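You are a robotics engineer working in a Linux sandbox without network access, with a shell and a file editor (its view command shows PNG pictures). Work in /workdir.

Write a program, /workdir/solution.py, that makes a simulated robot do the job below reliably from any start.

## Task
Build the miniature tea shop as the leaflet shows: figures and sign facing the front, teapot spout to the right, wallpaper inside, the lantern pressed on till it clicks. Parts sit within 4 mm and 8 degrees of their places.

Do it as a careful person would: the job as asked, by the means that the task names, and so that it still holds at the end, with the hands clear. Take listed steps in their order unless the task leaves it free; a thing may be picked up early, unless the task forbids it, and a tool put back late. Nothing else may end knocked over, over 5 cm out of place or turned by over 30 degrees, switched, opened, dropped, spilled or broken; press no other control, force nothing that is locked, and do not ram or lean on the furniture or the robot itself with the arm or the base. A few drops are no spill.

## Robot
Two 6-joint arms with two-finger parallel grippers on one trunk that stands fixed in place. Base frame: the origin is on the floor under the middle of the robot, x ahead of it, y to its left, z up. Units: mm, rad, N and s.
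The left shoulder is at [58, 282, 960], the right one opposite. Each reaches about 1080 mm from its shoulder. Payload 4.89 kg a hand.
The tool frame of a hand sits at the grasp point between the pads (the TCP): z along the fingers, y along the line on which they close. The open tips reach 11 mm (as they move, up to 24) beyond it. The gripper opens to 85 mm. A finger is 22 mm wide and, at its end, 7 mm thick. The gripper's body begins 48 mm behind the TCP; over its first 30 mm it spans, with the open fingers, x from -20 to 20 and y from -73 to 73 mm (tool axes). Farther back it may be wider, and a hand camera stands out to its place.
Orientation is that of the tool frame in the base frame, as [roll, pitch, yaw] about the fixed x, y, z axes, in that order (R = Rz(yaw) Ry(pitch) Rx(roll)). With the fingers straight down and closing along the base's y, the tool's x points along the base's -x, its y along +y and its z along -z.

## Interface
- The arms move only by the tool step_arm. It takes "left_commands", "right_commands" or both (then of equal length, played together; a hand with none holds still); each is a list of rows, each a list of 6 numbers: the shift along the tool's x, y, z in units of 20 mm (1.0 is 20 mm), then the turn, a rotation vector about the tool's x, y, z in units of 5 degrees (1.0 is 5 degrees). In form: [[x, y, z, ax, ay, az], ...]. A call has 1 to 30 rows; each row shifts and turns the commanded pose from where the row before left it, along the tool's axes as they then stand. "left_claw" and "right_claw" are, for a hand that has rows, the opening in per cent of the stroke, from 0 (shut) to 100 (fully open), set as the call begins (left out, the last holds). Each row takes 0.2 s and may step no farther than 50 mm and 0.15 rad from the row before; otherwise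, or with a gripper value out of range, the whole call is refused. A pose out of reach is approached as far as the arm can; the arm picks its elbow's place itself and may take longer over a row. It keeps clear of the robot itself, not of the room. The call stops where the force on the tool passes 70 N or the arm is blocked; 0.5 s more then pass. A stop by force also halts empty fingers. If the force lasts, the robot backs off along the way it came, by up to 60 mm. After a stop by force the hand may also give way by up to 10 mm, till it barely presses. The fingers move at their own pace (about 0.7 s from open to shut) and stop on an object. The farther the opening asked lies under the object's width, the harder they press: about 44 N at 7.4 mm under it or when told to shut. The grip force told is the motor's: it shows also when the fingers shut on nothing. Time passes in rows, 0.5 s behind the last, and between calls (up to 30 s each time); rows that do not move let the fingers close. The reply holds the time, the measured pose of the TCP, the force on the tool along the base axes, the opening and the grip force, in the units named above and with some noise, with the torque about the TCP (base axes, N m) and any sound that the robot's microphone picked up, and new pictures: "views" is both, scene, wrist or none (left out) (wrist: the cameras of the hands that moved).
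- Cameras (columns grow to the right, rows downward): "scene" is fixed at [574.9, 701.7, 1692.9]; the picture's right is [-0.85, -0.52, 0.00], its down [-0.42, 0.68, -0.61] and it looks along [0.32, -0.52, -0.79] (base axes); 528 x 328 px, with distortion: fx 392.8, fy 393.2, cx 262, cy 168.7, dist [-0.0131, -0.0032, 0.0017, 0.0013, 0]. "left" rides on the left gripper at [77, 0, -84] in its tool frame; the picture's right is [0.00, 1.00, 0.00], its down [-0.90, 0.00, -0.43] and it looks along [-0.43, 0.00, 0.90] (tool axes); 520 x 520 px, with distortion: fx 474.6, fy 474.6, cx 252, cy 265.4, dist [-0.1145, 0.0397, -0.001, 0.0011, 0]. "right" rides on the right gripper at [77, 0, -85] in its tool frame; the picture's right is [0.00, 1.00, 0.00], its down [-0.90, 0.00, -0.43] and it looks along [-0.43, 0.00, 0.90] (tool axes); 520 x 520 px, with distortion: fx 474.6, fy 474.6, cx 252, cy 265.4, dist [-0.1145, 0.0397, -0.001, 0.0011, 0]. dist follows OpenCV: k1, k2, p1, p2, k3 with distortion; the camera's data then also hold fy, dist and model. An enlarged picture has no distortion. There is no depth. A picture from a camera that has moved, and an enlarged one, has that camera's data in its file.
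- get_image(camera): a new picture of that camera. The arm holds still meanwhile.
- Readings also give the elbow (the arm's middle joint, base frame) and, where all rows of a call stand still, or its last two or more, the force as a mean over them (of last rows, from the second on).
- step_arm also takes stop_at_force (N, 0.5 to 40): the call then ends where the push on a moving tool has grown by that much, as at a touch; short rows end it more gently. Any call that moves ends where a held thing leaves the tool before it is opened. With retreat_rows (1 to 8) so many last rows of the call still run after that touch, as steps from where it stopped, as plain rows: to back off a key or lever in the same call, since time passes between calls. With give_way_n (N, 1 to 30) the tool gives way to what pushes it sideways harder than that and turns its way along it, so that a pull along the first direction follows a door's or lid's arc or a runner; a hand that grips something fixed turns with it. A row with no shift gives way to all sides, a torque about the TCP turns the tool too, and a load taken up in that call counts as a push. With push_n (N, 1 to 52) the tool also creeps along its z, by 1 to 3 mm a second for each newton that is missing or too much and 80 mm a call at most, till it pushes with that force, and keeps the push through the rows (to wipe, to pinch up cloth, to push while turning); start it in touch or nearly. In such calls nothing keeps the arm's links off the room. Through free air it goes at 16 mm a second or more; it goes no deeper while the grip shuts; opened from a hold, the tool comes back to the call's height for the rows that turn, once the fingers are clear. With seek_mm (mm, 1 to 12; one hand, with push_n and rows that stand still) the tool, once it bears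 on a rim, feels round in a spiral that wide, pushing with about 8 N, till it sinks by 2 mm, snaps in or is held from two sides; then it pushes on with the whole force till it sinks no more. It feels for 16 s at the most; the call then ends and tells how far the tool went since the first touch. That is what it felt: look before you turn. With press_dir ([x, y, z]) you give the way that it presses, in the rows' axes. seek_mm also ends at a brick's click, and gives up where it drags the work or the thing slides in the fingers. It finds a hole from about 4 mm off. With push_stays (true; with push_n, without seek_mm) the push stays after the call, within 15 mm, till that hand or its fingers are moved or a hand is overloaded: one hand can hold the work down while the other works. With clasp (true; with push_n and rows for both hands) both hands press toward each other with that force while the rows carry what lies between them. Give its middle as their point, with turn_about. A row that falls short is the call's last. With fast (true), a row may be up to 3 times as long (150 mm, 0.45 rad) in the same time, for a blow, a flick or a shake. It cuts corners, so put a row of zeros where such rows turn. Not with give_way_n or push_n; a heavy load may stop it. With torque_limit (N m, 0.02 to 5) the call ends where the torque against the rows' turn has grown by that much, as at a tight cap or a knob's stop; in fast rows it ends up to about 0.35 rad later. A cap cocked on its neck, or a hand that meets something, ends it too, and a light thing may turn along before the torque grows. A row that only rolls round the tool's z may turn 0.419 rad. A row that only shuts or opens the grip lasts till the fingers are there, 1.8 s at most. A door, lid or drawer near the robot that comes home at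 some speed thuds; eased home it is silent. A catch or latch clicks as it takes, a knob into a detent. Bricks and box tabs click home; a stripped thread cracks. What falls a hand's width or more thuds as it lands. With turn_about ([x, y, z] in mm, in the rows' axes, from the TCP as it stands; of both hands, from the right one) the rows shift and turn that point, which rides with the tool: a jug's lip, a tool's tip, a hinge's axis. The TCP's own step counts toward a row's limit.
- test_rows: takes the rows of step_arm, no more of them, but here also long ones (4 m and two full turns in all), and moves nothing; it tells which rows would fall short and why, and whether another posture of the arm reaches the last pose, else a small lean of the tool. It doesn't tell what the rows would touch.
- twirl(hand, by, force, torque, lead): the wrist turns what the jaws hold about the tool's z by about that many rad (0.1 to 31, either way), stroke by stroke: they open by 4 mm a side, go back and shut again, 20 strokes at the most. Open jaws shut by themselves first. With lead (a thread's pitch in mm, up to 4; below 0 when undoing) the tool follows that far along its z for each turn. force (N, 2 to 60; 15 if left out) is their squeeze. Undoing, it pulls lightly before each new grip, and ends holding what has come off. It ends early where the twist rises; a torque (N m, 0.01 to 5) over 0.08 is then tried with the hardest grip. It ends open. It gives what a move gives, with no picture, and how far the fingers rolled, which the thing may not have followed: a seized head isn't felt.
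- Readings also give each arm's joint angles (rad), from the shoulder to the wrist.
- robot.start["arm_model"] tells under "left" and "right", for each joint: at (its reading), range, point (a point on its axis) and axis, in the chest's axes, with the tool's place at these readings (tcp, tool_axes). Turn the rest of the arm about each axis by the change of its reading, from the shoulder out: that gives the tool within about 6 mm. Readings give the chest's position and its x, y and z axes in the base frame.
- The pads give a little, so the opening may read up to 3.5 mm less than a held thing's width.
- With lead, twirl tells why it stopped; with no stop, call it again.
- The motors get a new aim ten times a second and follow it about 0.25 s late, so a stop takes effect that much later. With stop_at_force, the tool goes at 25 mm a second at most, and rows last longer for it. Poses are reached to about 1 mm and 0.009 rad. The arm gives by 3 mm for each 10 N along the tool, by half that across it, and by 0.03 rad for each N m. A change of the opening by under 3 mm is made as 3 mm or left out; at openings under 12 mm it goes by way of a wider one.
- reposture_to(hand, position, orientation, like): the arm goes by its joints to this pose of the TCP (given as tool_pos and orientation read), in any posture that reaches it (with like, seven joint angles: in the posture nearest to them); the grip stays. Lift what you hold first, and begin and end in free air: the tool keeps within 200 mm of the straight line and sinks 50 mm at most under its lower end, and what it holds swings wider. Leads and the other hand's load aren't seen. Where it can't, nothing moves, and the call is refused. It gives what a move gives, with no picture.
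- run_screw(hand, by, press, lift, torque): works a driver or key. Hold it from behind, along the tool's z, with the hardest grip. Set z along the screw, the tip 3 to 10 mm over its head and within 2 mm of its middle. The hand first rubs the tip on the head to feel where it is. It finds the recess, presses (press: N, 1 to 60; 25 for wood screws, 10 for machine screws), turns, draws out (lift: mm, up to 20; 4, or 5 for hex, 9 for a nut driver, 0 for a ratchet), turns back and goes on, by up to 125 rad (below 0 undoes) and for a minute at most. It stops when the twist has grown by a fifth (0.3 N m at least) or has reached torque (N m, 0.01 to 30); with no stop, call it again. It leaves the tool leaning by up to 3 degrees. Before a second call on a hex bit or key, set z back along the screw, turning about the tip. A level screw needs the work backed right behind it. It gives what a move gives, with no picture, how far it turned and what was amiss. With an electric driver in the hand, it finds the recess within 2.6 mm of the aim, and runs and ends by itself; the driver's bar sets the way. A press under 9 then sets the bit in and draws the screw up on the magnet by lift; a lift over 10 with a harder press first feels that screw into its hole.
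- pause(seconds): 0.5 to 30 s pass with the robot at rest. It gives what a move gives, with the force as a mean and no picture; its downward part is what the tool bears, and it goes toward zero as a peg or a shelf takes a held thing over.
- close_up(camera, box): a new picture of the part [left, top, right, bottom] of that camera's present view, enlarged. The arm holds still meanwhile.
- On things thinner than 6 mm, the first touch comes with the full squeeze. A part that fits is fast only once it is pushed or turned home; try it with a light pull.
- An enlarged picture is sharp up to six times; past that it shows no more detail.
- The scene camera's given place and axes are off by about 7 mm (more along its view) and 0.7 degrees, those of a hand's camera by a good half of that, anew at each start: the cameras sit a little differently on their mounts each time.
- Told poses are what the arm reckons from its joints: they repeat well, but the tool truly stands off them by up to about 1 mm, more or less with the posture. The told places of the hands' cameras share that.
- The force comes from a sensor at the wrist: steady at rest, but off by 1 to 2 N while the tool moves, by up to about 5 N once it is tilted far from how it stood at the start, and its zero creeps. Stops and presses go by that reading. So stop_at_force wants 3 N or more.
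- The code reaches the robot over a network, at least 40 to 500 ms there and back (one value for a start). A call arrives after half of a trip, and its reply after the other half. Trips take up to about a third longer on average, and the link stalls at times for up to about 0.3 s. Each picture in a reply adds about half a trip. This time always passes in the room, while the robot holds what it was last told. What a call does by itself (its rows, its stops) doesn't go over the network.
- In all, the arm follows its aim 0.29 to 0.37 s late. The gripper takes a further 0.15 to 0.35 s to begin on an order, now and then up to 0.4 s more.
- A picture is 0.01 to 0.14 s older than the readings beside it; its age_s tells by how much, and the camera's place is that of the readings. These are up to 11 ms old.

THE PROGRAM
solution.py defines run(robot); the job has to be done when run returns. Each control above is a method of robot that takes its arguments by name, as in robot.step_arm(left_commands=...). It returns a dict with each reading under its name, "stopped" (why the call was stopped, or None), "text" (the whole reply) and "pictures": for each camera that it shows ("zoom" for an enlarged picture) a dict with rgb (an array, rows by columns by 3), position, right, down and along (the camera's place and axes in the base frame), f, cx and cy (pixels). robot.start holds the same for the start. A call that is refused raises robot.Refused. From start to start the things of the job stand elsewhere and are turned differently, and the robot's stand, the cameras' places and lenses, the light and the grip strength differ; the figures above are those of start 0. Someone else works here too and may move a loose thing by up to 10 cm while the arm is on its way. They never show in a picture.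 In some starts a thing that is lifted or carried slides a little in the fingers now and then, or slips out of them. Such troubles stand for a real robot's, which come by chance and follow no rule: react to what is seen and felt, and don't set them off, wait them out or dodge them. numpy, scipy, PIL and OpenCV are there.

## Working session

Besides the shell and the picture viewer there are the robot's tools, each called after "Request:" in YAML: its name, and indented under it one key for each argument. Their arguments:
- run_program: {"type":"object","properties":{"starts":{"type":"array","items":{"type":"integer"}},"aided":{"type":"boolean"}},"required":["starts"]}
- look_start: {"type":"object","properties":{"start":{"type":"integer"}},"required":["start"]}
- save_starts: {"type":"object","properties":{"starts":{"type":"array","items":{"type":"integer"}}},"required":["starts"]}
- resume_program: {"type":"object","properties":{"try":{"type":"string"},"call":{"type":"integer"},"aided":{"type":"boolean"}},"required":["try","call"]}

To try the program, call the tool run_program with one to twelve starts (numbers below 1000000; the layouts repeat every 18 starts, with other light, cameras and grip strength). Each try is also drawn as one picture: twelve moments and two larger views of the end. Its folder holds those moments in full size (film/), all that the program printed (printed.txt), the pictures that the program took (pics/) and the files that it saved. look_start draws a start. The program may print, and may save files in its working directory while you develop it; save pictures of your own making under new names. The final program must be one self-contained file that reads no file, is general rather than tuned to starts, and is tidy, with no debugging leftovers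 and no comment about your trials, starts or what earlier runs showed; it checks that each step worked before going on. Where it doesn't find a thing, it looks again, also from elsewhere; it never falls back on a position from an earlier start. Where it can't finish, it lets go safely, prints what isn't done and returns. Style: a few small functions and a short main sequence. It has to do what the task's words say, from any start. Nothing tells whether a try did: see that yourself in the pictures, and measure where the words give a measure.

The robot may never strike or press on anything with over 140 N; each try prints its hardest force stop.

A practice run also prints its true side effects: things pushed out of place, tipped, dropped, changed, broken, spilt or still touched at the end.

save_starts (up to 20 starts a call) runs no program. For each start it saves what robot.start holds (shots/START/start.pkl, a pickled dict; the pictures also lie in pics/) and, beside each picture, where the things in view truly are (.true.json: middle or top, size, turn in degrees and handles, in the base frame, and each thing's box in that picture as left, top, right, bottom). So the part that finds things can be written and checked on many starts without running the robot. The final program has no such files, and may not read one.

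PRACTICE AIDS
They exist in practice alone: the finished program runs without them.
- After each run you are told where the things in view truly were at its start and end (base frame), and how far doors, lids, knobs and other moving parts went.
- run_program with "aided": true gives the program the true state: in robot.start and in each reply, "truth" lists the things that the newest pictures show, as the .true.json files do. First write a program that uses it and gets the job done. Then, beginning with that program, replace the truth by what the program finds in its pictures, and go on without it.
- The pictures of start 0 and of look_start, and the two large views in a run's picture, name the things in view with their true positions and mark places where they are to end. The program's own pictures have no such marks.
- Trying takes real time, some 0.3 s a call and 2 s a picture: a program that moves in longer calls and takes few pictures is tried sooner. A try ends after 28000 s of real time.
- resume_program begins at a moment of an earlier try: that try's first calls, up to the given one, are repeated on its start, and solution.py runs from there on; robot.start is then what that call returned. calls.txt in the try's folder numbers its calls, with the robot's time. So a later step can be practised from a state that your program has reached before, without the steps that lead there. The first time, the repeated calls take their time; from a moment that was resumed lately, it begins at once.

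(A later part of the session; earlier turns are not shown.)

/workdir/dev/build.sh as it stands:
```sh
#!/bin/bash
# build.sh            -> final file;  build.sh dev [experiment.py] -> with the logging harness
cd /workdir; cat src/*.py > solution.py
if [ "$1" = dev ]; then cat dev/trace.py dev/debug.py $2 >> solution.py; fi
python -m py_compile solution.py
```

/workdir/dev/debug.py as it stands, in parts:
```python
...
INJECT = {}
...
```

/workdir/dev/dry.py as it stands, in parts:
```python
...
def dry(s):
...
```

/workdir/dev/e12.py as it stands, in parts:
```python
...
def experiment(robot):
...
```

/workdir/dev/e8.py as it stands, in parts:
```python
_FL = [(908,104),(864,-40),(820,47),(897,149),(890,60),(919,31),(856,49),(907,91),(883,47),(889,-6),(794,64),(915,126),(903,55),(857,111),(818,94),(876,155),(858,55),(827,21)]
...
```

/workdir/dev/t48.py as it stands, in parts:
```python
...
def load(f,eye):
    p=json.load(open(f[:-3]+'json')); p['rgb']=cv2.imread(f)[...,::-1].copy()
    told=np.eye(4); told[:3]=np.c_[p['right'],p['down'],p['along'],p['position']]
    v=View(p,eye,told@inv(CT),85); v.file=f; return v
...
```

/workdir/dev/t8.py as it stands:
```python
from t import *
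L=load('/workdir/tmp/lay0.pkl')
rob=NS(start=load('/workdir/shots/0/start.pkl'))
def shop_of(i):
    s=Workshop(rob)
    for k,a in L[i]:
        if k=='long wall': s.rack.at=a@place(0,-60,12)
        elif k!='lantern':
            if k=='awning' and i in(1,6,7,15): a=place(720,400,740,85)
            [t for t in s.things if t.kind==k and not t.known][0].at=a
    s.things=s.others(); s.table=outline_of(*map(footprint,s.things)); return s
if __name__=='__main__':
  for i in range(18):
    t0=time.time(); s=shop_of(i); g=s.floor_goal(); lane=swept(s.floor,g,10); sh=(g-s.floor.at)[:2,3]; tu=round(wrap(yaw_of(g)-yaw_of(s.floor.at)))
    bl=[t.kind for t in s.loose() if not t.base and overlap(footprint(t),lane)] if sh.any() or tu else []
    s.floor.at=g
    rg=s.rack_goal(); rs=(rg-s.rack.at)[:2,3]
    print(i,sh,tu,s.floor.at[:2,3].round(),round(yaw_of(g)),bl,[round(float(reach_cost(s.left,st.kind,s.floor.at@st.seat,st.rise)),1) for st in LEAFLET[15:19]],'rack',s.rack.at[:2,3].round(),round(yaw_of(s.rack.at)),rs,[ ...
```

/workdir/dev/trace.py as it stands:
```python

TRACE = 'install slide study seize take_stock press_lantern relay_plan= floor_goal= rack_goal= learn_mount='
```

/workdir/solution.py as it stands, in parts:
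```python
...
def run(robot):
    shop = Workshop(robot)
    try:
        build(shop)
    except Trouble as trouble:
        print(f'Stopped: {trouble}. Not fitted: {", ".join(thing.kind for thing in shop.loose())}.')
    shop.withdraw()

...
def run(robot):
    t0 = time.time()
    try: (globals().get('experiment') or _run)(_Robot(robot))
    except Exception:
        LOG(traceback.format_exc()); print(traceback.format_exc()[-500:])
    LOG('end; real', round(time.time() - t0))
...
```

Request:
run_program:
  starts: [275,276,277,278,279,280,281,282,283,284,285,286]
  aided: true

```text
start 275: the program ran to its end; ended at 0 s after 0 calls; force stops 0; side effects: none; picture: runs/045_start275/film.png
truly, at the start (base frame, mm): miniature shop floor middle [919.0, 31.0, 755.0], turned -90.0 degrees; miniature dresser middle [988.0, -189.0, 776.0], turned 27.0 degrees; miniature counter middle [691.0, -52.0, 760.0], turned 155.0 degrees; miniature tea urn middle [876.0, -477.0, 767.0], turned -15.0 degrees; miniature teapot middle [884.0, -171.0, 753.0], turned 8.0 degrees; miniature cake middle [793.0, -108.0, 749.0], turned -90.0 degrees; miniature table middle [754.0, 122.0, 758.0], turned -38.0 degrees; miniature stool middle [776.0, -198.0, 753.0], turned 170.0 degrees; miniature stool middle [940.0, -243.0, 753.0], turned 101.0 degrees; miniature plant pot middle [825.0, -200.0, 760.0], turned -85.0 degrees; miniature bush middle [938.0, -300.0, 762.0], turned -14.0 degrees; miniature lamp post middle [721.0, -353.0, 777.0], turned 121.0 degrees; small cat figure middle [671.0, -144.0, 769.0], turned 164.0 degrees; small frog figure middle [663.0, -207.0, 768.0], turned 128.0 degrees; small rabbit figure middle [652.0, -297.0, 775.0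], turned -89.0 degrees; long miniature wall middle [969.0, 406.0, 813.0], turned -78.0 degrees
truly, at the end (base frame, mm): miniature shop floor middle [919.0, 31.0, 755.0], turned -90.0 degrees; miniature dresser middle [988.0, -189.0, 776.0], turned 27.0 degrees; miniature counter middle [691.0, -52.0, 760.0], turned 155.0 degrees; miniature tea urn middle [876.0, -477.0, 767.0], turned -15.0 degrees; miniature teapot middle [884.0, -171.0, 753.0], turned 8.0 degrees; miniature cake middle [793.0, -108.0, 749.0], turned -90.0 degrees; miniature table middle [754.0, 122.0, 758.0], turned -38.0 degrees; miniature stool middle [776.0, -198.0, 753.0], turned 170.0 degrees; miniature stool middle [940.0, -243.0, 753.0], turned 101.0 degrees; miniature plant pot middle [825.0, -200.0, 760.0], turned -85.0 degrees; miniature bush middle [938.0, -300.0, 762.0], turned -14.0 degrees; miniature lamp post middle [721.0, -353.0, 777.0], turned 121.0 degrees; small cat figure middle [671.0, -144.0, 769.0], turned 164.0 degrees; small frog figure middle [663.0, -207.0, 768.0], turned 128.0 degrees; small rabbit figure middle [652.0, -297.0, 775.0], turned -89.0 degrees; long miniature wall middle [969.0, 406.0, 813.0], turned -78.0 degrees
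Traceback (most recent call last):
  File "solution.py", line 2409, in run
    try: (globals().get('experiment') or _run)(_Robot(robot))
         ~~~~~~~~~~~~~~~~~~~~~~~~~~~~~~~~~~~~~^^^^^^^^^^^^^^^
  File "solution.py", line 2423, in experiment
    lay = _layout(robot); globals()['TRIES'] = 7
          ^^^^^^^
NameError: name '_layout' is not defined

start 276: the program ran to its end; ended at 0 s after 0 calls; force stops 0; side effects: none; picture: runs/045_start276/film.png
truly, at the start (base frame, mm): miniature shop floor middle [856.0, 49.0, 755.0], turned -156.0 degrees; miniature dresser middle [802.0, -354.0, 776.0], turned -93.0 degrees; miniature counter middle [1017.0, -221.0, 760.0], turned 109.0 degrees; miniature tea urn middle [846.0, -133.0, 767.0], turned -97.0 degrees; miniature teapot middle [932.0, -228.0, 753.0], turned -74.0 degrees; miniature cake middle [720.0, -439.0, 749.0], turned -146.0 degrees; miniature table middle [936.0, -319.0, 758.0], turned -78.0 degrees; miniature stool middle [835.0, -212.0, 753.0], turned 156.0 degrees; miniature stool middle [881.0, -350.0, 753.0], turned 174.0 degrees; miniature plant pot middle [655.0, -49.0, 760.0], turned -94.0 degrees; miniature bush middle [663.0, -363.0, 762.0], turned -85.0 degrees; miniature lamp post middle [1025.0, -319.0, 777.0], turned -37.0 degrees; small cat figure middle [661.0, -139.0, 769.0], turned -89.0 degrees; small frog figure middle [678.0, -258.0, 768.0], turned -75.0 degrees; small rabbit figure middle [776.0, -228.0, 775.0], turned -72.0 degrees; long miniature wall middle [1048.0, 400.0, 813.0], turned -70.0 degrees
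truly, at the end (base frame, mm): miniature shop floor middle [856.0, 49.0, 755.0], turned -156.0 degrees; miniature dresser middle [802.0, -354.0, 776.0], turned -93.0 degrees; miniature counter middle [1017.0, -221.0, 760.0], turned 109.0 degrees; miniature tea urn middle [846.0, -133.0, 767.0], turned -97.0 degrees; miniature teapot middle [932.0, -228.0, 753.0], turned -74.0 degrees; miniature cake middle [720.0, -439.0, 749.0], turned -146.0 degrees; miniature table middle [936.0, -319.0, 758.0], turned -78.0 degrees; miniature stool middle [835.0, -212.0, 753.0], turned 156.0 degrees; miniature stool middle [881.0, -350.0, 753.0], turned 174.0 degrees; miniature plant pot middle [655.0, -49.0, 760.0], turned -94.0 degrees; miniature bush middle [663.0, -363.0, 762.0], turned -85.0 degrees; miniature lamp post middle [1025.0, -319.0, 777.0], turned -37.0 degrees; small cat figure middle [661.0, -139.0, 769.0], turned -89.0 degrees; small frog figure middle [678.0, -258.0, 768.0], turned -75.0 degrees; small rabbit figure middle [776.0, -228.0, 775.0], turned -72.0 degrees; long miniature wall middle [1048.0, 400.0, 813.0], turned -70.0 degrees
Traceback (most recent call last):
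  File "solution.py", line 2409, in run
    try: (globals().get('experiment') or _run)(_Robot(robot))
         ~~~~~~~~~~~~~~~~~~~~~~~~~~~~~~~~~~~~~^^^^^^^^^^^^^^^
  File "solution.py", line 2423, in experiment
    lay = _layout(robot); globals()['TRIES'] = 7
          ^^^^^^^
NameError: name '_layout' is not defined

start 277: the program ran to its end; ended at 0 s after 0 calls; force stops 0; side effects: none; picture: runs/045_start277/film.png
truly, at the start (base frame, mm): miniature shop floor middle [907.0, 91.0, 755.0], turned -88.0 degrees; miniature dresser middle [820.0, -223.0, 776.0], turned -95.0 degrees; miniature counter middle [992.0, -269.0, 760.0], turned 63.0 degrees; miniature tea urn middle [705.0, 128.0, 767.0], turned -78.0 degrees; miniature teapot middle [882.0, -231.0, 753.0], turned -90.0 degrees; miniature cake middle [957.0, -136.0, 749.0], turned 139.0 degrees; miniature table middle [872.0, -99.0, 758.0], turned 30.0 degrees; miniature stool middle [661.0, -388.0, 753.0], turned 83.0 degrees; miniature stool middle [785.0, -308.0, 753.0], turned -58.0 degrees; miniature plant pot middle [699.0, -23.0, 760.0], turned -131.0 degrees; miniature bush middle [758.0, 21.0, 762.0], turned 13.0 degrees; miniature lamp post middle [810.0, -410.0, 777.0], turned -147.0 degrees; small cat figure middle [668.0, -150.0, 769.0], turned -70.0 degrees; small frog figure middle [797.0, -131.0, 768.0], turned -75.0 degrees; small rabbit figure middle [663.0, -312.0, 775.0], turned -11.0 degrees; long miniature wall middle [935.0, 400.0, 813.0], turned -90.0 degrees
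truly, at the end (base frame, mm): miniature shop floor middle [907.0, 91.0, 755.0], turned -88.0 degrees; miniature dresser middle [820.0, -223.0, 776.0], turned -95.0 degrees; miniature counter middle [992.0, -269.0, 760.0], turned 63.0 degrees; miniature tea urn middle [705.0, 128.0, 767.0], turned -78.0 degrees; miniature teapot middle [882.0, -231.0, 753.0], turned -90.0 degrees; miniature cake middle [957.0, -136.0, 749.0], turned 139.0 degrees; miniature table middle [872.0, -99.0, 758.0], turned 30.0 degrees; miniature stool middle [661.0, -388.0, 753.0], turned 83.0 degrees; miniature stool middle [785.0, -308.0, 753.0], turned -58.0 degrees; miniature plant pot middle [699.0, -23.0, 760.0], turned -131.0 degrees; miniature bush middle [758.0, 21.0, 762.0], turned 13.0 degrees; miniature lamp post middle [810.0, -410.0, 777.0], turned -147.0 degrees; small cat figure middle [668.0, -150.0, 769.0], turned -70.0 degrees; small frog figure middle [797.0, -131.0, 768.0], turned -75.0 degrees; small rabbit figure middle [663.0, -312.0, 775.0], turned -11.0 degrees; long miniature wall middle [935.0, 400.0, 813.0], turned -90.0 degrees
Traceback (most recent call last):
  File "solution.py", line 2409, in run
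    try: (globals().get('experiment') or _run)(_Robot(robot))
         ~~~~~~~~~~~~~~~~~~~~~~~~~~~~~~~~~~~~~^^^^^^^^^^^^^^^
  File "solution.py", line 2423, in experiment
    lay = _layout(robot); globals()['TRIES'] = 7
          ^^^^^^^
NameError: name '_layout' is not defined

start 278: the program ran to its end; ended at 0 s after 0 calls; force stops 0; side effects: none; picture: runs/045_start278/film.png
truly, at the start (base frame, mm): miniature shop floor middle [883.0, 47.0, 755.0], turned -88.0 degrees; miniature dresser middle [891.0, -352.0, 776.0], turned -160.0 degrees; miniature counter middle [849.0, -467.0, 760.0], turned -56.0 degrees; miniature tea urn middle [857.0, -161.0, 767.0], turned -23.0 degrees; miniature teapot middle [888.0, -232.0, 753.0], turned -80.0 degrees; miniature cake middle [1023.0, -88.0, 749.0], turned 79.0 degrees; miniature table middle [984.0, -161.0, 758.0], turned 86.0 degrees; miniature stool middle [718.0, -222.0, 753.0], turned -167.0 degrees; miniature stool middle [774.0, -268.0, 753.0], turned -16.0 degrees; miniature plant pot middle [794.0, -183.0, 760.0], turned -9.0 degrees; miniature bush middle [1011.0, -248.0, 762.0], turned 141.0 degrees; small cat figure middle [668.0, -104.0, 769.0], turned -76.0 degrees; small frog figure middle [658.0, -189.0, 768.0], turned -116.0 degrees; small rabbit figure middle [756.0, -388.0, 775.0], turned -67.0 degrees; long miniature wall middle [995.0, 374.0, 813.0], turned -95.0 degrees; short miniature wall middle [941.0, 448.0, 818.0], turned -95.0 degrees
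truly, at the end (base frame, mm): miniature shop floor middle [883.0, 47.0, 755.0], turned -88.0 degrees; miniature dresser middle [891.0, -352.0, 776.0], turned -160.0 degrees; miniature counter middle [849.0, -467.0, 760.0], turned -56.0 degrees; miniature tea urn middle [857.0, -161.0, 767.0], turned -23.0 degrees; miniature teapot middle [888.0, -232.0, 753.0], turned -80.0 degrees; miniature cake middle [1023.0, -88.0, 749.0], turned 79.0 degrees; miniature table middle [984.0, -161.0, 758.0], turned 86.0 degrees; miniature stool middle [718.0, -222.0, 753.0], turned -167.0 degrees; miniature stool middle [774.0, -268.0, 753.0], turned -16.0 degrees; miniature plant pot middle [794.0, -183.0, 760.0], turned -9.0 degrees; miniature bush middle [1011.0, -248.0, 762.0], turned 141.0 degrees; small cat figure middle [668.0, -104.0, 769.0], turned -76.0 degrees; small frog figure middle [658.0, -189.0, 768.0], turned -116.0 degrees; small rabbit figure middle [756.0, -388.0, 775.0], turned -67.0 degrees; long miniature wall middle [995.0, 374.0, 813.0], turned -95.0 degrees; short miniature wall middle [941.0, 448.0, 818.0], turned -95.0 degrees
Traceback (most recent call last):
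  File "solution.py", line 2409, in run
    try: (globals().get('experiment') or _run)(_Robot(robot))
         ~~~~~~~~~~~~~~~~~~~~~~~~~~~~~~~~~~~~~^^^^^^^^^^^^^^^
  File "solution.py", line 2423, in experiment
    lay = _layout(robot); globals()['TRIES'] = 7
          ^^^^^^^
NameError: name '_layout' is not defined

start 279: the program ran to its end; ended at 0 s after 0 calls; force stops 0; side effects: none; picture: runs/045_start279/film.png
truly, at the start (base frame, mm): miniature shop floor middle [889.0, -6.0, 755.0], turned -91.0 degrees; miniature dresser middle [830.0, -489.0, 776.0], turned 76.0 degrees; miniature counter middle [739.0, -524.0, 760.0], turned -79.0 degrees; miniature tea urn middle [674.0, -129.0, 767.0], turned 170.0 degrees; miniature teapot middle [877.0, -269.0, 753.0], turned -81.0 degrees; miniature cake middle [980.0, -302.0, 749.0], turned -17.0 degrees; miniature table middle [733.0, 26.0, 758.0], turned 125.0 degrees; miniature stool middle [904.0, -213.0, 753.0], turned 67.0 degrees; miniature stool middle [743.0, -411.0, 753.0], turned -160.0 degrees; miniature plant pot middle [755.0, -209.0, 760.0], turned -87.0 degrees; miniature bush middle [666.0, -38.0, 762.0], turned -20.0 degrees; miniature lamp post middle [892.0, -344.0, 777.0], turned -158.0 degrees; small cat figure middle [801.0, -305.0, 769.0], turned -79.0 degrees; small frog figure middle [680.0, -306.0, 768.0], turned -79.0 degrees; small rabbit figure middle [665.0, -374.0, 775.0], turned -80.0 degrees; long miniature wall middle [1003.0, 312.0, 813.0], turned -91.0 degrees
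truly, at the end (base frame, mm): miniature shop floor middle [889.0, -6.0, 755.0], turned -91.0 degrees; miniature dresser middle [830.0, -489.0, 776.0], turned 76.0 degrees; miniature counter middle [739.0, -524.0, 760.0], turned -79.0 degrees; miniature tea urn middle [674.0, -129.0, 767.0], turned 170.0 degrees; miniature teapot middle [877.0, -269.0, 753.0], turned -81.0 degrees; miniature cake middle [980.0, -302.0, 749.0], turned -17.0 degrees; miniature table middle [733.0, 26.0, 758.0], turned 125.0 degrees; miniature stool middle [904.0, -213.0, 753.0], turned 67.0 degrees; miniature stool middle [743.0, -411.0, 753.0], turned -160.0 degrees; miniature plant pot middle [755.0, -209.0, 760.0], turned -87.0 degrees; miniature bush middle [666.0, -38.0, 762.0], turned -20.0 degrees; miniature lamp post middle [892.0, -344.0, 777.0], turned -158.0 degrees; small cat figure middle [801.0, -305.0, 769.0], turned -79.0 degrees; small frog figure middle [680.0, -306.0, 768.0], turned -79.0 degrees; small rabbit figure middle [665.0, -374.0, 775.0], turned -80.0 degrees; long miniature wall middle [1003.0, 312.0, 813.0], turned -91.0 degrees
Traceback (most recent call last):
  File "solution.py", line 2409, in run
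    try: (globals().get('experiment') or _run)(_Robot(robot))
         ~~~~~~~~~~~~~~~~~~~~~~~~~~~~~~~~~~~~~^^^^^^^^^^^^^^^
  File "solution.py", line 2423, in experiment
    lay = _layout(robot); globals()['TRIES'] = 7
          ^^^^^^^
NameError: name '_layout' is not defined

start 280: the program ran to its end; ended at 0 s after 0 calls; force stops 0; side effects: none; picture: runs/045_start280/film.png
truly, at the start (base frame, mm): miniature shop floor middle [794.0, 64.0, 755.0], turned -177.0 degrees; miniature dresser middle [761.0, -87.0, 776.0], turned 177.0 degrees; miniature counter middle [895.0, -119.0, 760.0], turned -179.0 degrees; miniature tea urn middle [805.0, -194.0, 767.0], turned 122.0 degrees; miniature teapot middle [875.0, -261.0, 753.0], turned -85.0 degrees; miniature cake middle [805.0, -432.0, 749.0], turned -82.0 degrees; miniature table middle [989.0, -278.0, 758.0], turned 21.0 degrees; miniature stool middle [983.0, -358.0, 753.0], turned 173.0 degrees; miniature stool middle [673.0, -395.0, 753.0], turned 132.0 degrees; miniature plant pot middle [689.0, -95.0, 760.0], turned -121.0 degrees; miniature bush middle [952.0, -195.0, 762.0], turned -113.0 degrees; miniature lamp post middle [819.0, -313.0, 777.0], turned 89.0 degrees; small cat figure middle [682.0, -157.0, 769.0], turned -91.0 degrees; small frog figure middle [708.0, -222.0, 768.0], turned -70.0 degrees; small rabbit figure middle [663.0, -339.0, 775.0], turned -102.0 degrees; long miniature wall middle [1024.0, 376.0, 813.0], turned -86.0 degrees
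truly, at the end (base frame, mm): miniature shop floor middle [794.0, 64.0, 755.0], turned -177.0 degrees; miniature dresser middle [761.0, -87.0, 776.0], turned 177.0 degrees; miniature counter middle [895.0, -119.0, 760.0], turned -179.0 degrees; miniature tea urn middle [805.0, -194.0, 767.0], turned 122.0 degrees; miniature teapot middle [875.0, -261.0, 753.0], turned -85.0 degrees; miniature cake middle [805.0, -432.0, 749.0], turned -82.0 degrees; miniature table middle [989.0, -278.0, 758.0], turned 21.0 degrees; miniature stool middle [983.0, -358.0, 753.0], turned 173.0 degrees; miniature stool middle [673.0, -395.0, 753.0], turned 132.0 degrees; miniature plant pot middle [689.0, -95.0, 760.0], turned -121.0 degrees; miniature bush middle [952.0, -195.0, 762.0], turned -113.0 degrees; miniature lamp post middle [819.0, -313.0, 777.0], turned 89.0 degrees; small cat figure middle [682.0, -157.0, 769.0], turned -91.0 degrees; small frog figure middle [708.0, -222.0, 768.0], turned -70.0 degrees; small rabbit figure middle [663.0, -339.0, 775.0], turned -102.0 degrees; long miniature wall middle [1024.0, 376.0, 813.0], turned -86.0 degrees
Traceback (most recent call last):
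  File "solution.py", line 2409, in run
    try: (globals().get('experiment') or _run)(_Robot(robot))
         ~~~~~~~~~~~~~~~~~~~~~~~~~~~~~~~~~~~~~^^^^^^^^^^^^^^^
  File "solution.py", line 2423, in experiment
    lay = _layout(robot); globals()['TRIES'] = 7
          ^^^^^^^
NameError: name '_layout' is not defined

start 281: the program ran to its end; ended at 0 s after 0 calls; force stops 0; side effects: none; picture: runs/045_start281/film.png
truly, at the start (base frame, mm): miniature shop floor middle [915.0, 126.0, 755.0], turned -91.0 degrees; miniature dresser middle [886.0, -257.0, 776.0], turned 19.0 degrees; miniature counter middle [996.0, -96.0, 760.0], turned 162.0 degrees; miniature tea urn middle [811.0, -228.0, 767.0], turned -90.0 degrees; miniature teapot middle [887.0, -76.0, 753.0], turned 112.0 degrees; miniature cake middle [975.0, -174.0, 749.0], turned -150.0 degrees; miniature table middle [908.0, -170.0, 758.0], turned 6.0 degrees; miniature stool middle [738.0, -257.0, 753.0], turned -95.0 degrees; miniature stool middle [749.0, 60.0, 753.0], turned -87.0 degrees; miniature plant pot middle [663.0, -20.0, 760.0], turned -71.0 degrees; miniature bush middle [1054.0, -208.0, 762.0], turned -67.0 degrees; miniature lamp post middle [815.0, -127.0, 777.0], turned 133.0 degrees; small cat figure middle [670.0, 84.0, 769.0], turned 127.0 degrees; small frog figure middle [655.0, -150.0, 768.0], turned -89.0 degrees; small rabbit figure middle [737.0, -109.0, 775.0], turned -107.0 degrees; long miniature wall middle [902.0, 485.0, 813.0], turned -107.0 degrees
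truly, at the end (base frame, mm): miniature shop floor middle [915.0, 126.0, 755.0], turned -91.0 degrees; miniature dresser middle [886.0, -257.0, 776.0], turned 19.0 degrees; miniature counter middle [996.0, -96.0, 760.0], turned 162.0 degrees; miniature tea urn middle [811.0, -228.0, 767.0], turned -90.0 degrees; miniature teapot middle [887.0, -76.0, 753.0], turned 112.0 degrees; miniature cake middle [975.0, -174.0, 749.0], turned -150.0 degrees; miniature table middle [908.0, -170.0, 758.0], turned 6.0 degrees; miniature stool middle [738.0, -257.0, 753.0], turned -95.0 degrees; miniature stool middle [749.0, 60.0, 753.0], turned -87.0 degrees; miniature plant pot middle [663.0, -20.0, 760.0], turned -71.0 degrees; miniature bush middle [1054.0, -208.0, 762.0], turned -67.0 degrees; miniature lamp post middle [815.0, -127.0, 777.0], turned 133.0 degrees; small cat figure middle [670.0, 84.0, 769.0], turned 127.0 degrees; small frog figure middle [655.0, -150.0, 768.0], turned -89.0 degrees; small rabbit figure middle [737.0, -109.0, 775.0], turned -107.0 degrees; long miniature wall middle [902.0, 485.0, 813.0], turned -107.0 degrees
Traceback (most recent call last):
  File "solution.py", line 2409, in run
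    try: (globals().get('experiment') or _run)(_Robot(robot))
         ~~~~~~~~~~~~~~~~~~~~~~~~~~~~~~~~~~~~~^^^^^^^^^^^^^^^
  File "solution.py", line 2423, in experiment
    lay = _layout(robot); globals()['TRIES'] = 7
          ^^^^^^^
NameError: name '_layout' is not defined

start 282: the program ran to its end; ended at 0 s after 0 calls; force stops 0; side effects: none; picture: runs/045_start282/film.png
truly, at the start (base frame, mm): miniature shop floor middle [903.0, 55.0, 755.0], turned -175.0 degrees; miniature dresser middle [738.0, -434.0, 776.0], turned 26.0 degrees; miniature counter middle [973.0, -154.0, 760.0], turned -99.0 degrees; miniature tea urn middle [647.0, 38.0, 767.0], turned -13.0 degrees; miniature teapot middle [959.0, -251.0, 753.0], turned 140.0 degrees; miniature cake middle [893.0, -293.0, 749.0], turned -73.0 degrees; miniature table middle [807.0, -187.0, 758.0], turned 28.0 degrees; miniature stool middle [701.0, 39.0, 753.0], turned 74.0 degrees; miniature stool middle [810.0, -420.0, 753.0], turned 68.0 degrees; miniature plant pot middle [818.0, -88.0, 760.0], turned -93.0 degrees; miniature bush middle [911.0, -106.0, 762.0], turned -111.0 degrees; miniature lamp post middle [797.0, -355.0, 777.0], turned -83.0 degrees; small cat figure middle [669.0, -144.0, 769.0], turned -89.0 degrees; small frog figure middle [681.0, -200.0, 768.0], turned -90.0 degrees; small rabbit figure middle [650.0, -291.0, 775.0], turned -79.0 degrees; long miniature wall middle [948.0, 400.0, 813.0], turned -99.0 degrees
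truly, at the end (base frame, mm): miniature shop floor middle [903.0, 55.0, 755.0], turned -175.0 degrees; miniature dresser middle [738.0, -434.0, 776.0], turned 26.0 degrees; miniature counter middle [973.0, -154.0, 760.0], turned -99.0 degrees; miniature tea urn middle [647.0, 38.0, 767.0], turned -13.0 degrees; miniature teapot middle [959.0, -251.0, 753.0], turned 140.0 degrees; miniature cake middle [893.0, -293.0, 749.0], turned -73.0 degrees; miniature table middle [807.0, -187.0, 758.0], turned 28.0 degrees; miniature stool middle [701.0, 39.0, 753.0], turned 74.0 degrees; miniature stool middle [810.0, -420.0, 753.0], turned 68.0 degrees; miniature plant pot middle [818.0, -88.0, 760.0], turned -93.0 degrees; miniature bush middle [911.0, -106.0, 762.0], turned -111.0 degrees; miniature lamp post middle [797.0, -355.0, 777.0], turned -83.0 degrees; small cat figure middle [669.0, -144.0, 769.0], turned -89.0 degrees; small frog figure middle [681.0, -200.0, 768.0], turned -90.0 degrees; small rabbit figure middle [650.0, -291.0, 775.0], turned -79.0 degrees; long miniature wall middle [948.0, 400.0, 813.0], turned -99.0 degrees
Traceback (most recent call last):
  File "solution.py", line 2409, in run
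    try: (globals().get('experiment') or _run)(_Robot(robot))
         ~~~~~~~~~~~~~~~~~~~~~~~~~~~~~~~~~~~~~^^^^^^^^^^^^^^^
  File "solution.py", line 2423, in experiment
    lay = _layout(robot); globals()['TRIES'] = 7
          ^^^^^^^
NameError: name '_layout' is not defined

start 283: the program ran to its end; ended at 0 s after 0 calls; force stops 0; side effects: none; picture: runs/045_start283/film.png
truly, at the start (base frame, mm): miniature shop floor middle [857.0, 111.0, 755.0], turned -85.0 degrees; miniature dresser middle [980.0, -302.0, 776.0], turned 123.0 degrees; miniature counter middle [937.0, -82.0, 760.0], turned -176.0 degrees; miniature tea urn middle [805.0, -209.0, 767.0], turned -108.0 degrees; miniature teapot middle [864.0, -141.0, 753.0], turned -94.0 degrees; miniature cake middle [842.0, -433.0, 749.0], turned 69.0 degrees; miniature table middle [1005.0, -162.0, 758.0], turned -85.0 degrees; miniature stool middle [670.0, 49.0, 753.0], turned 25.0 degrees; miniature stool middle [870.0, -350.0, 753.0], turned 172.0 degrees; miniature plant pot middle [730.0, -103.0, 760.0], turned -115.0 degrees; miniature bush middle [715.0, -327.0, 762.0], turned -65.0 degrees; miniature lamp post middle [933.0, -219.0, 777.0], turned 1.0 degrees; small cat figure middle [720.0, -172.0, 769.0], turned -73.0 degrees; small frog figure middle [670.0, -113.0, 768.0], turned -171.0 degrees; small rabbit figure middle [685.0, -254.0, 775.0], turned -170.0 degrees; long miniature wall middle [909.0, 456.0, 813.0], turned -74.0 degrees
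truly, at the end (base frame, mm): miniature shop floor middle [857.0, 111.0, 755.0], turned -85.0 degrees; miniature dresser middle [980.0, -302.0, 776.0], turned 123.0 degrees; miniature counter middle [937.0, -82.0, 760.0], turned -176.0 degrees; miniature tea urn middle [805.0, -209.0, 767.0], turned -108.0 degrees; miniature teapot middle [864.0, -141.0, 753.0], turned -94.0 degrees; miniature cake middle [842.0, -433.0, 749.0], turned 69.0 degrees; miniature table middle [1005.0, -162.0, 758.0], turned -85.0 degrees; miniature stool middle [670.0, 49.0, 753.0], turned 25.0 degrees; miniature stool middle [870.0, -350.0, 753.0], turned 172.0 degrees; miniature plant pot middle [730.0, -103.0, 760.0], turned -115.0 degrees; miniature bush middle [715.0, -327.0, 762.0], turned -65.0 degrees; miniature lamp post middle [933.0, -219.0, 777.0], turned 1.0 degrees; small cat figure middle [720.0, -172.0, 769.0], turned -73.0 degrees; small frog figure middle [670.0, -113.0, 768.0], turned -171.0 degrees; small rabbit figure middle [685.0, -254.0, 775.0], turned -170.0 degrees; long miniature wall middle [909.0, 456.0, 813.0], turned -74.0 degrees
Traceback (most recent call last):
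  File "solution.py", line 2409, in run
    try: (globals().get('experiment') or _run)(_Robot(robot))
         ~~~~~~~~~~~~~~~~~~~~~~~~~~~~~~~~~~~~~^^^^^^^^^^^^^^^
  File "solution.py", line 2423, in experiment
    lay = _layout(robot); globals()['TRIES'] = 7
          ^^^^^^^
NameError: name '_layout' is not defined

start 284: the program ran to its end; ended at 0 s after 0 calls; force stops 0; side effects: none; picture: runs/045_start284/film.png
truly, at the start (base frame, mm): miniature shop floor middle [818.0, 94.0, 755.0], turned 96.0 degrees; miniature dresser middle [933.0, -306.0, 776.0], turned 46.0 degrees; miniature counter middle [992.0, -185.0, 760.0], turned -167.0 degrees; miniature tea urn middle [965.0, -90.0, 767.0], turned 106.0 degrees; miniature teapot middle [835.0, -213.0, 753.0], turned -113.0 degrees; miniature cake middle [833.0, -377.0, 749.0], turned 146.0 degrees; miniature table middle [1010.0, -310.0, 758.0], turned -117.0 degrees; miniature stool middle [649.0, 76.0, 753.0], turned -119.0 degrees; miniature stool middle [941.0, -367.0, 753.0], turned -3.0 degrees; miniature plant pot middle [805.0, -114.0, 760.0], turned -99.0 degrees; miniature bush middle [730.0, -311.0, 762.0], turned -152.0 degrees; miniature lamp post middle [762.0, -384.0, 777.0], turned -10.0 degrees; small cat figure middle [669.0, -85.0, 769.0], turned -73.0 degrees; small frog figure middle [687.0, -192.0, 768.0], turned -71.0 degrees; small rabbit figure middle [761.0, -184.0, 775.0], turned -117.0 degrees; long miniature wall middle [994.0, 439.0, 813.0], turned -83.0 degrees
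truly, at the end (base frame, mm): miniature shop floor middle [818.0, 94.0, 755.0], turned 96.0 degrees; miniature dresser middle [933.0, -306.0, 776.0], turned 46.0 degrees; miniature counter middle [992.0, -185.0, 760.0], turned -167.0 degrees; miniature tea urn middle [965.0, -90.0, 767.0], turned 106.0 degrees; miniature teapot middle [835.0, -213.0, 753.0], turned -113.0 degrees; miniature cake middle [833.0, -377.0, 749.0], turned 146.0 degrees; miniature table middle [1010.0, -310.0, 758.0], turned -117.0 degrees; miniature stool middle [649.0, 76.0, 753.0], turned -119.0 degrees; miniature stool middle [941.0, -367.0, 753.0], turned -3.0 degrees; miniature plant pot middle [805.0, -114.0, 760.0], turned -99.0 degrees; miniature bush middle [730.0, -311.0, 762.0], turned -152.0 degrees; miniature lamp post middle [762.0, -384.0, 777.0], turned -10.0 degrees; small cat figure middle [669.0, -85.0, 769.0], turned -73.0 degrees; small frog figure middle [687.0, -192.0, 768.0], turned -71.0 degrees; small rabbit figure middle [761.0, -184.0, 775.0], turned -117.0 degrees; long miniature wall middle [994.0, 439.0, 813.0], turned -83.0 degrees
Traceback (most recent call last):
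  File "solution.py", line 2409, in run
    try: (globals().get('experiment') or _run)(_Robot(robot))
         ~~~~~~~~~~~~~~~~~~~~~~~~~~~~~~~~~~~~~^^^^^^^^^^^^^^^
  File "solution.py", line 2423, in experiment
    lay = _layout(robot); globals()['TRIES'] = 7
          ^^^^^^^
NameError: name '_layout' is not defined

start 285: the program ran to its end; ended at 0 s after 0 calls; force stops 0; side effects: none; picture: runs/045_start285/film.png
truly, at the start (base frame, mm): miniature shop floor middle [876.0, 155.0, 755.0], turned -89.0 degrees; miniature dresser middle [1000.0, -32.0, 776.0], turned -148.0 degrees; miniature counter middle [983.0, -134.0, 760.0], turned 1.0 degrees; miniature tea urn middle [1067.0, 250.0, 767.0], turned 123.0 degrees; miniature teapot middle [837.0, -153.0, 753.0], turned -102.0 degrees; miniature cake middle [983.0, -226.0, 749.0], turned -135.0 degrees; miniature table middle [805.0, -282.0, 758.0], turned -125.0 degrees; miniature stool middle [1038.0, -242.0, 753.0], turned -55.0 degrees; miniature stool middle [672.0, 100.0, 753.0], turned 92.0 degrees; miniature plant pot middle [848.0, -68.0, 760.0], turned -83.0 degrees; miniature bush middle [775.0, -91.0, 762.0], turned 67.0 degrees; miniature lamp post middle [874.0, -283.0, 777.0], turned 4.0 degrees; small cat figure middle [697.0, 17.0, 769.0], turned -91.0 degrees; small frog figure middle [664.0, -45.0, 768.0], turned -65.0 degrees; small rabbit figure middle [674.0, -233.0, 775.0], turned -86.0 degrees; long miniature wall middle [933.0, 522.0, 813.0], turned -78.0 degrees
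truly, at the end (base frame, mm): miniature shop floor middle [876.0, 155.0, 755.0], turned -89.0 degrees; miniature dresser middle [1000.0, -32.0, 776.0], turned -148.0 degrees; miniature counter middle [983.0, -134.0, 760.0], turned 1.0 degrees; miniature tea urn middle [1067.0, 250.0, 767.0], turned 123.0 degrees; miniature teapot middle [837.0, -153.0, 753.0], turned -102.0 degrees; miniature cake middle [983.0, -226.0, 749.0], turned -135.0 degrees; miniature table middle [805.0, -282.0, 758.0], turned -125.0 degrees; miniature stool middle [1038.0, -242.0, 753.0], turned -55.0 degrees; miniature stool middle [672.0, 100.0, 753.0], turned 92.0 degrees; miniature plant pot middle [848.0, -68.0, 760.0], turned -83.0 degrees; miniature bush middle [775.0, -91.0, 762.0], turned 67.0 degrees; miniature lamp post middle [874.0, -283.0, 777.0], turned 4.0 degrees; small cat figure middle [697.0, 17.0, 769.0], turned -91.0 degrees; small frog figure middle [664.0, -45.0, 768.0], turned -65.0 degrees; small rabbit figure middle [674.0, -233.0, 775.0], turned -86.0 degrees; long miniature wall middle [933.0, 522.0, 813.0], turned -78.0 degrees
Traceback (most recent call last):
  File "solution.py", line 2409, in run
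    try: (globals().get('experiment') or _run)(_Robot(robot))
         ~~~~~~~~~~~~~~~~~~~~~~~~~~~~~~~~~~~~~^^^^^^^^^^^^^^^
  File "solution.py", line 2423, in experiment
    lay = _layout(robot); globals()['TRIES'] = 7
          ^^^^^^^
NameError: name '_layout' is not defined

start 286: the program ran to its end; ended at 0 s after 0 calls; force stops 0; side effects: none; picture: runs/045_start286/film.png
truly, at the start (base frame, mm): miniature shop floor middle [858.0, 55.0, 755.0], turned -29.0 degrees; miniature dresser middle [765.0, -415.0, 776.0], turned -15.0 degrees; miniature counter middle [983.0, -269.0, 760.0], turned -89.0 degrees; miniature teapot middle [912.0, -226.0, 753.0], turned 64.0 degrees; miniature cake middle [981.0, -387.0, 749.0], turned 69.0 degrees; miniature table middle [995.0, -143.0, 758.0], turned 18.0 degrees; miniature stool middle [896.0, -403.0, 753.0], turned -135.0 degrees; miniature stool middle [786.0, -328.0, 753.0], turned -78.0 degrees; miniature plant pot middle [841.0, -154.0, 760.0], turned -116.0 degrees; miniature bush middle [867.0, -486.0, 762.0], turned 17.0 degrees; miniature lamp post middle [845.0, -315.0, 777.0], turned 59.0 degrees; small cat figure middle [744.0, -223.0, 769.0], turned -62.0 degrees; small frog figure middle [681.0, -141.0, 768.0], turned 111.0 degrees; small rabbit figure middle [688.0, -292.0, 775.0], turned -79.0 degrees; long miniature wall middle [959.0, 371.0, 813.0], turned -87.0 degrees; short miniature wall middle [896.0, 438.0, 818.0], turned -87.0 degrees
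truly, at the end (base frame, mm): miniature shop floor middle [858.0, 55.0, 755.0], turned -29.0 degrees; miniature dresser middle [765.0, -415.0, 776.0], turned -15.0 degrees; miniature counter middle [983.0, -269.0, 760.0], turned -89.0 degrees; miniature teapot middle [912.0, -226.0, 753.0], turned 64.0 degrees; miniature cake middle [981.0, -387.0, 749.0], turned 69.0 degrees; miniature table middle [995.0, -143.0, 758.0], turned 18.0 degrees; miniature stool middle [896.0, -403.0, 753.0], turned -135.0 degrees; miniature stool middle [786.0, -328.0, 753.0], turned -78.0 degrees; miniature plant pot middle [841.0, -154.0, 760.0], turned -116.0 degrees; miniature bush middle [867.0, -486.0, 762.0], turned 17.0 degrees; miniature lamp post middle [845.0, -315.0, 777.0], turned 59.0 degrees; small cat figure middle [744.0, -223.0, 769.0], turned -62.0 degrees; small frog figure middle [681.0, -141.0, 768.0], turned 111.0 degrees; small rabbit figure middle [688.0, -292.0, 775.0], turned -79.0 degrees; long miniature wall middle [959.0, 371.0, 813.0], turned -87.0 degrees; short miniature wall middle [896.0, 438.0, 818.0], turned -87.0 degrees
Traceback (most recent call last):
  File "solution.py", line 2409, in run
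    try: (globals().get('experiment') or _run)(_Robot(robot))
         ~~~~~~~~~~~~~~~~~~~~~~~~~~~~~~~~~~~~~^^^^^^^^^^^^^^^
  File "solution.py", line 2423, in experiment
    lay = _layout(robot); globals()['TRIES'] = 7
          ^^^^^^^
NameError: name '_layout' is not defined
```

```bash
cd /workdir; head -4 dev/e8.py | cat - dev/e12.py > tmp/e && mv tmp/e dev/e12.py; bash dev/build.sh dev dev/e12.py; mkdir -p tmp/smoke; cd tmp/smoke; ls ../../shots | head -30 | tr '\n' ' '; cat > sm.py <<'E'
import sys,pickle,importlib.util
for n in (5,7,15):
    spec=importlib.util.spec_from_file_location('s','/workdir/solution.py'); m=importlib.util.module_from_spec(spec); sys.modules['s']=m; spec.loader.exec_module(m)
    st=pickle.load(open(f'/workdir/shots/{n}/start.pkl','rb'))
    st['truth']=[dict(name='floor',centre=list(m._FL[n])+[0])]
    class R:
        start=st; Refused=KeyError
        def step_arm(s,**k): raise ValueError('reached first call')
    m.run(R()); print(open('log.txt').read()[:80])
E
python sm.py 2>&1 | grep -v '^ ' | cut -c1-150; python -m pyflakes /workdir/solution.py 2>&1 | head
```

```text
0 1 10 11 12 13 14 15 16 17 2 247 3 4 5 6 7 8 9 _arm(**{f'{self.name}_commands': rows[first:first + 30]}, **options)
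ValueError: reached first call

[0|0] INJECTED plan 5 cat {}
[0|0] Traceback (most recent call last):
_arm(**{f'{self.name}_commands': rows[first:first + 30]}, **options)
ValueError: reached first call

[0|0] INJECTED plan 7 None {'awning': [0.72]}
[0|0] Traceback (most recent call 
_arm(**{f'{self.name}_commands': rows[first:first + 30]}, **options)
ValueError: reached first call

[0|0] INJECTED plan 15 None {}
[0|0] Traceback (most recent call last):
python3.13: No module named pyflakes
```

```bash
cd /workdir/dev; cat > t55.py <<'E'
from dry import *
LOG=print; INJECT={}; _trace=lambda *a:None
exec(open('e12.py').read())
n=int(sys.argv[1]); _run=lambda r: print(dry(t8.shop_of(n)))
st=load(f'/workdir/shots/{n}/start.pkl'); st['truth']=[dict(name='floor',centre=list(_FL[n])+[0])]
experiment(NS(start=st))
E
(for n in 5 9 15; do python t55.py $n; done > ../tmp/d1.txt 2>&1 & for n in 6 12 16; do python t55.py $n; done > ../tmp/d2.txt 2>&1; wait); cut -c1-300 ../tmp/d1.txt ../tmp/d2.txt
```

```text
INJECTED plan 5 cat {}
INJECTED late cat
F919,31,-90 r:coun r:cake r:tabl by:floo floor[-180   15]0 r:dres by:sign rack[-30   0]0 loL-12 shL0 shL-12 by:sign rack[30  0]0 awL0 siL0 sign0 fitted 19 loose 0
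INJECTED plan 9 dresser {}
INJECTED late dresser
F889,-6,-91 r:urn r:tabl r:bush by:floo floor[-130   15]0 r:awni by:sign rack[-70   0]0 loL-12 shL0 shL-12 by:sign rack[70  0]0 by:sign rack[-70   0]0 loL-15 !!!! there was no room to fit the dresser fitted 15 loose 4
INJECTED plan 15 None {}
INJECTED neighbour frog 36 90
INJECTED neighbour rabbit 36 -105
INJECTED neighbour lamp post 36 0
F876,155,-89 r:cat r:plan by:floo floor[-70 -75]0 r:frog r:rabb r:lamp r:rabb !!!! there was no room to move the teapot fitted 5 loose 14
INJECTED plan 6 urn {}
INJECTED late urn
F856,49,-156 r:plan by:floo floor[-60  15]-14 r:coun by:sign rack[-110   90]0 loL0 shL-28 shL0 by:sign rack[110 -90]0 by:sign rack[-110   90]0 loL0 !!!! there was no room to fit the urn fitted 15 loose 4
INJECTED plan 12 cake {}
INJECTED late cake
F903,55,-175 r:urn r:stoo by:floo floor[-110    0]14 loL-12 shL-20 shL0 awL0 siL0 sign0 fitted 19 loose 0
INJECTED plan 16 None {}
INJECTED neighbour frog 36 90
INJECTED neighbour rabbit 36 -90
INJECTED neighbour lamp post 36 0
F858,55,-29 by:floo floor[-90  45]28 r:frog r:rabb r:lamp r:coun r:rabb !!!! there was no room to move the cake fitted 4 loose 15
```

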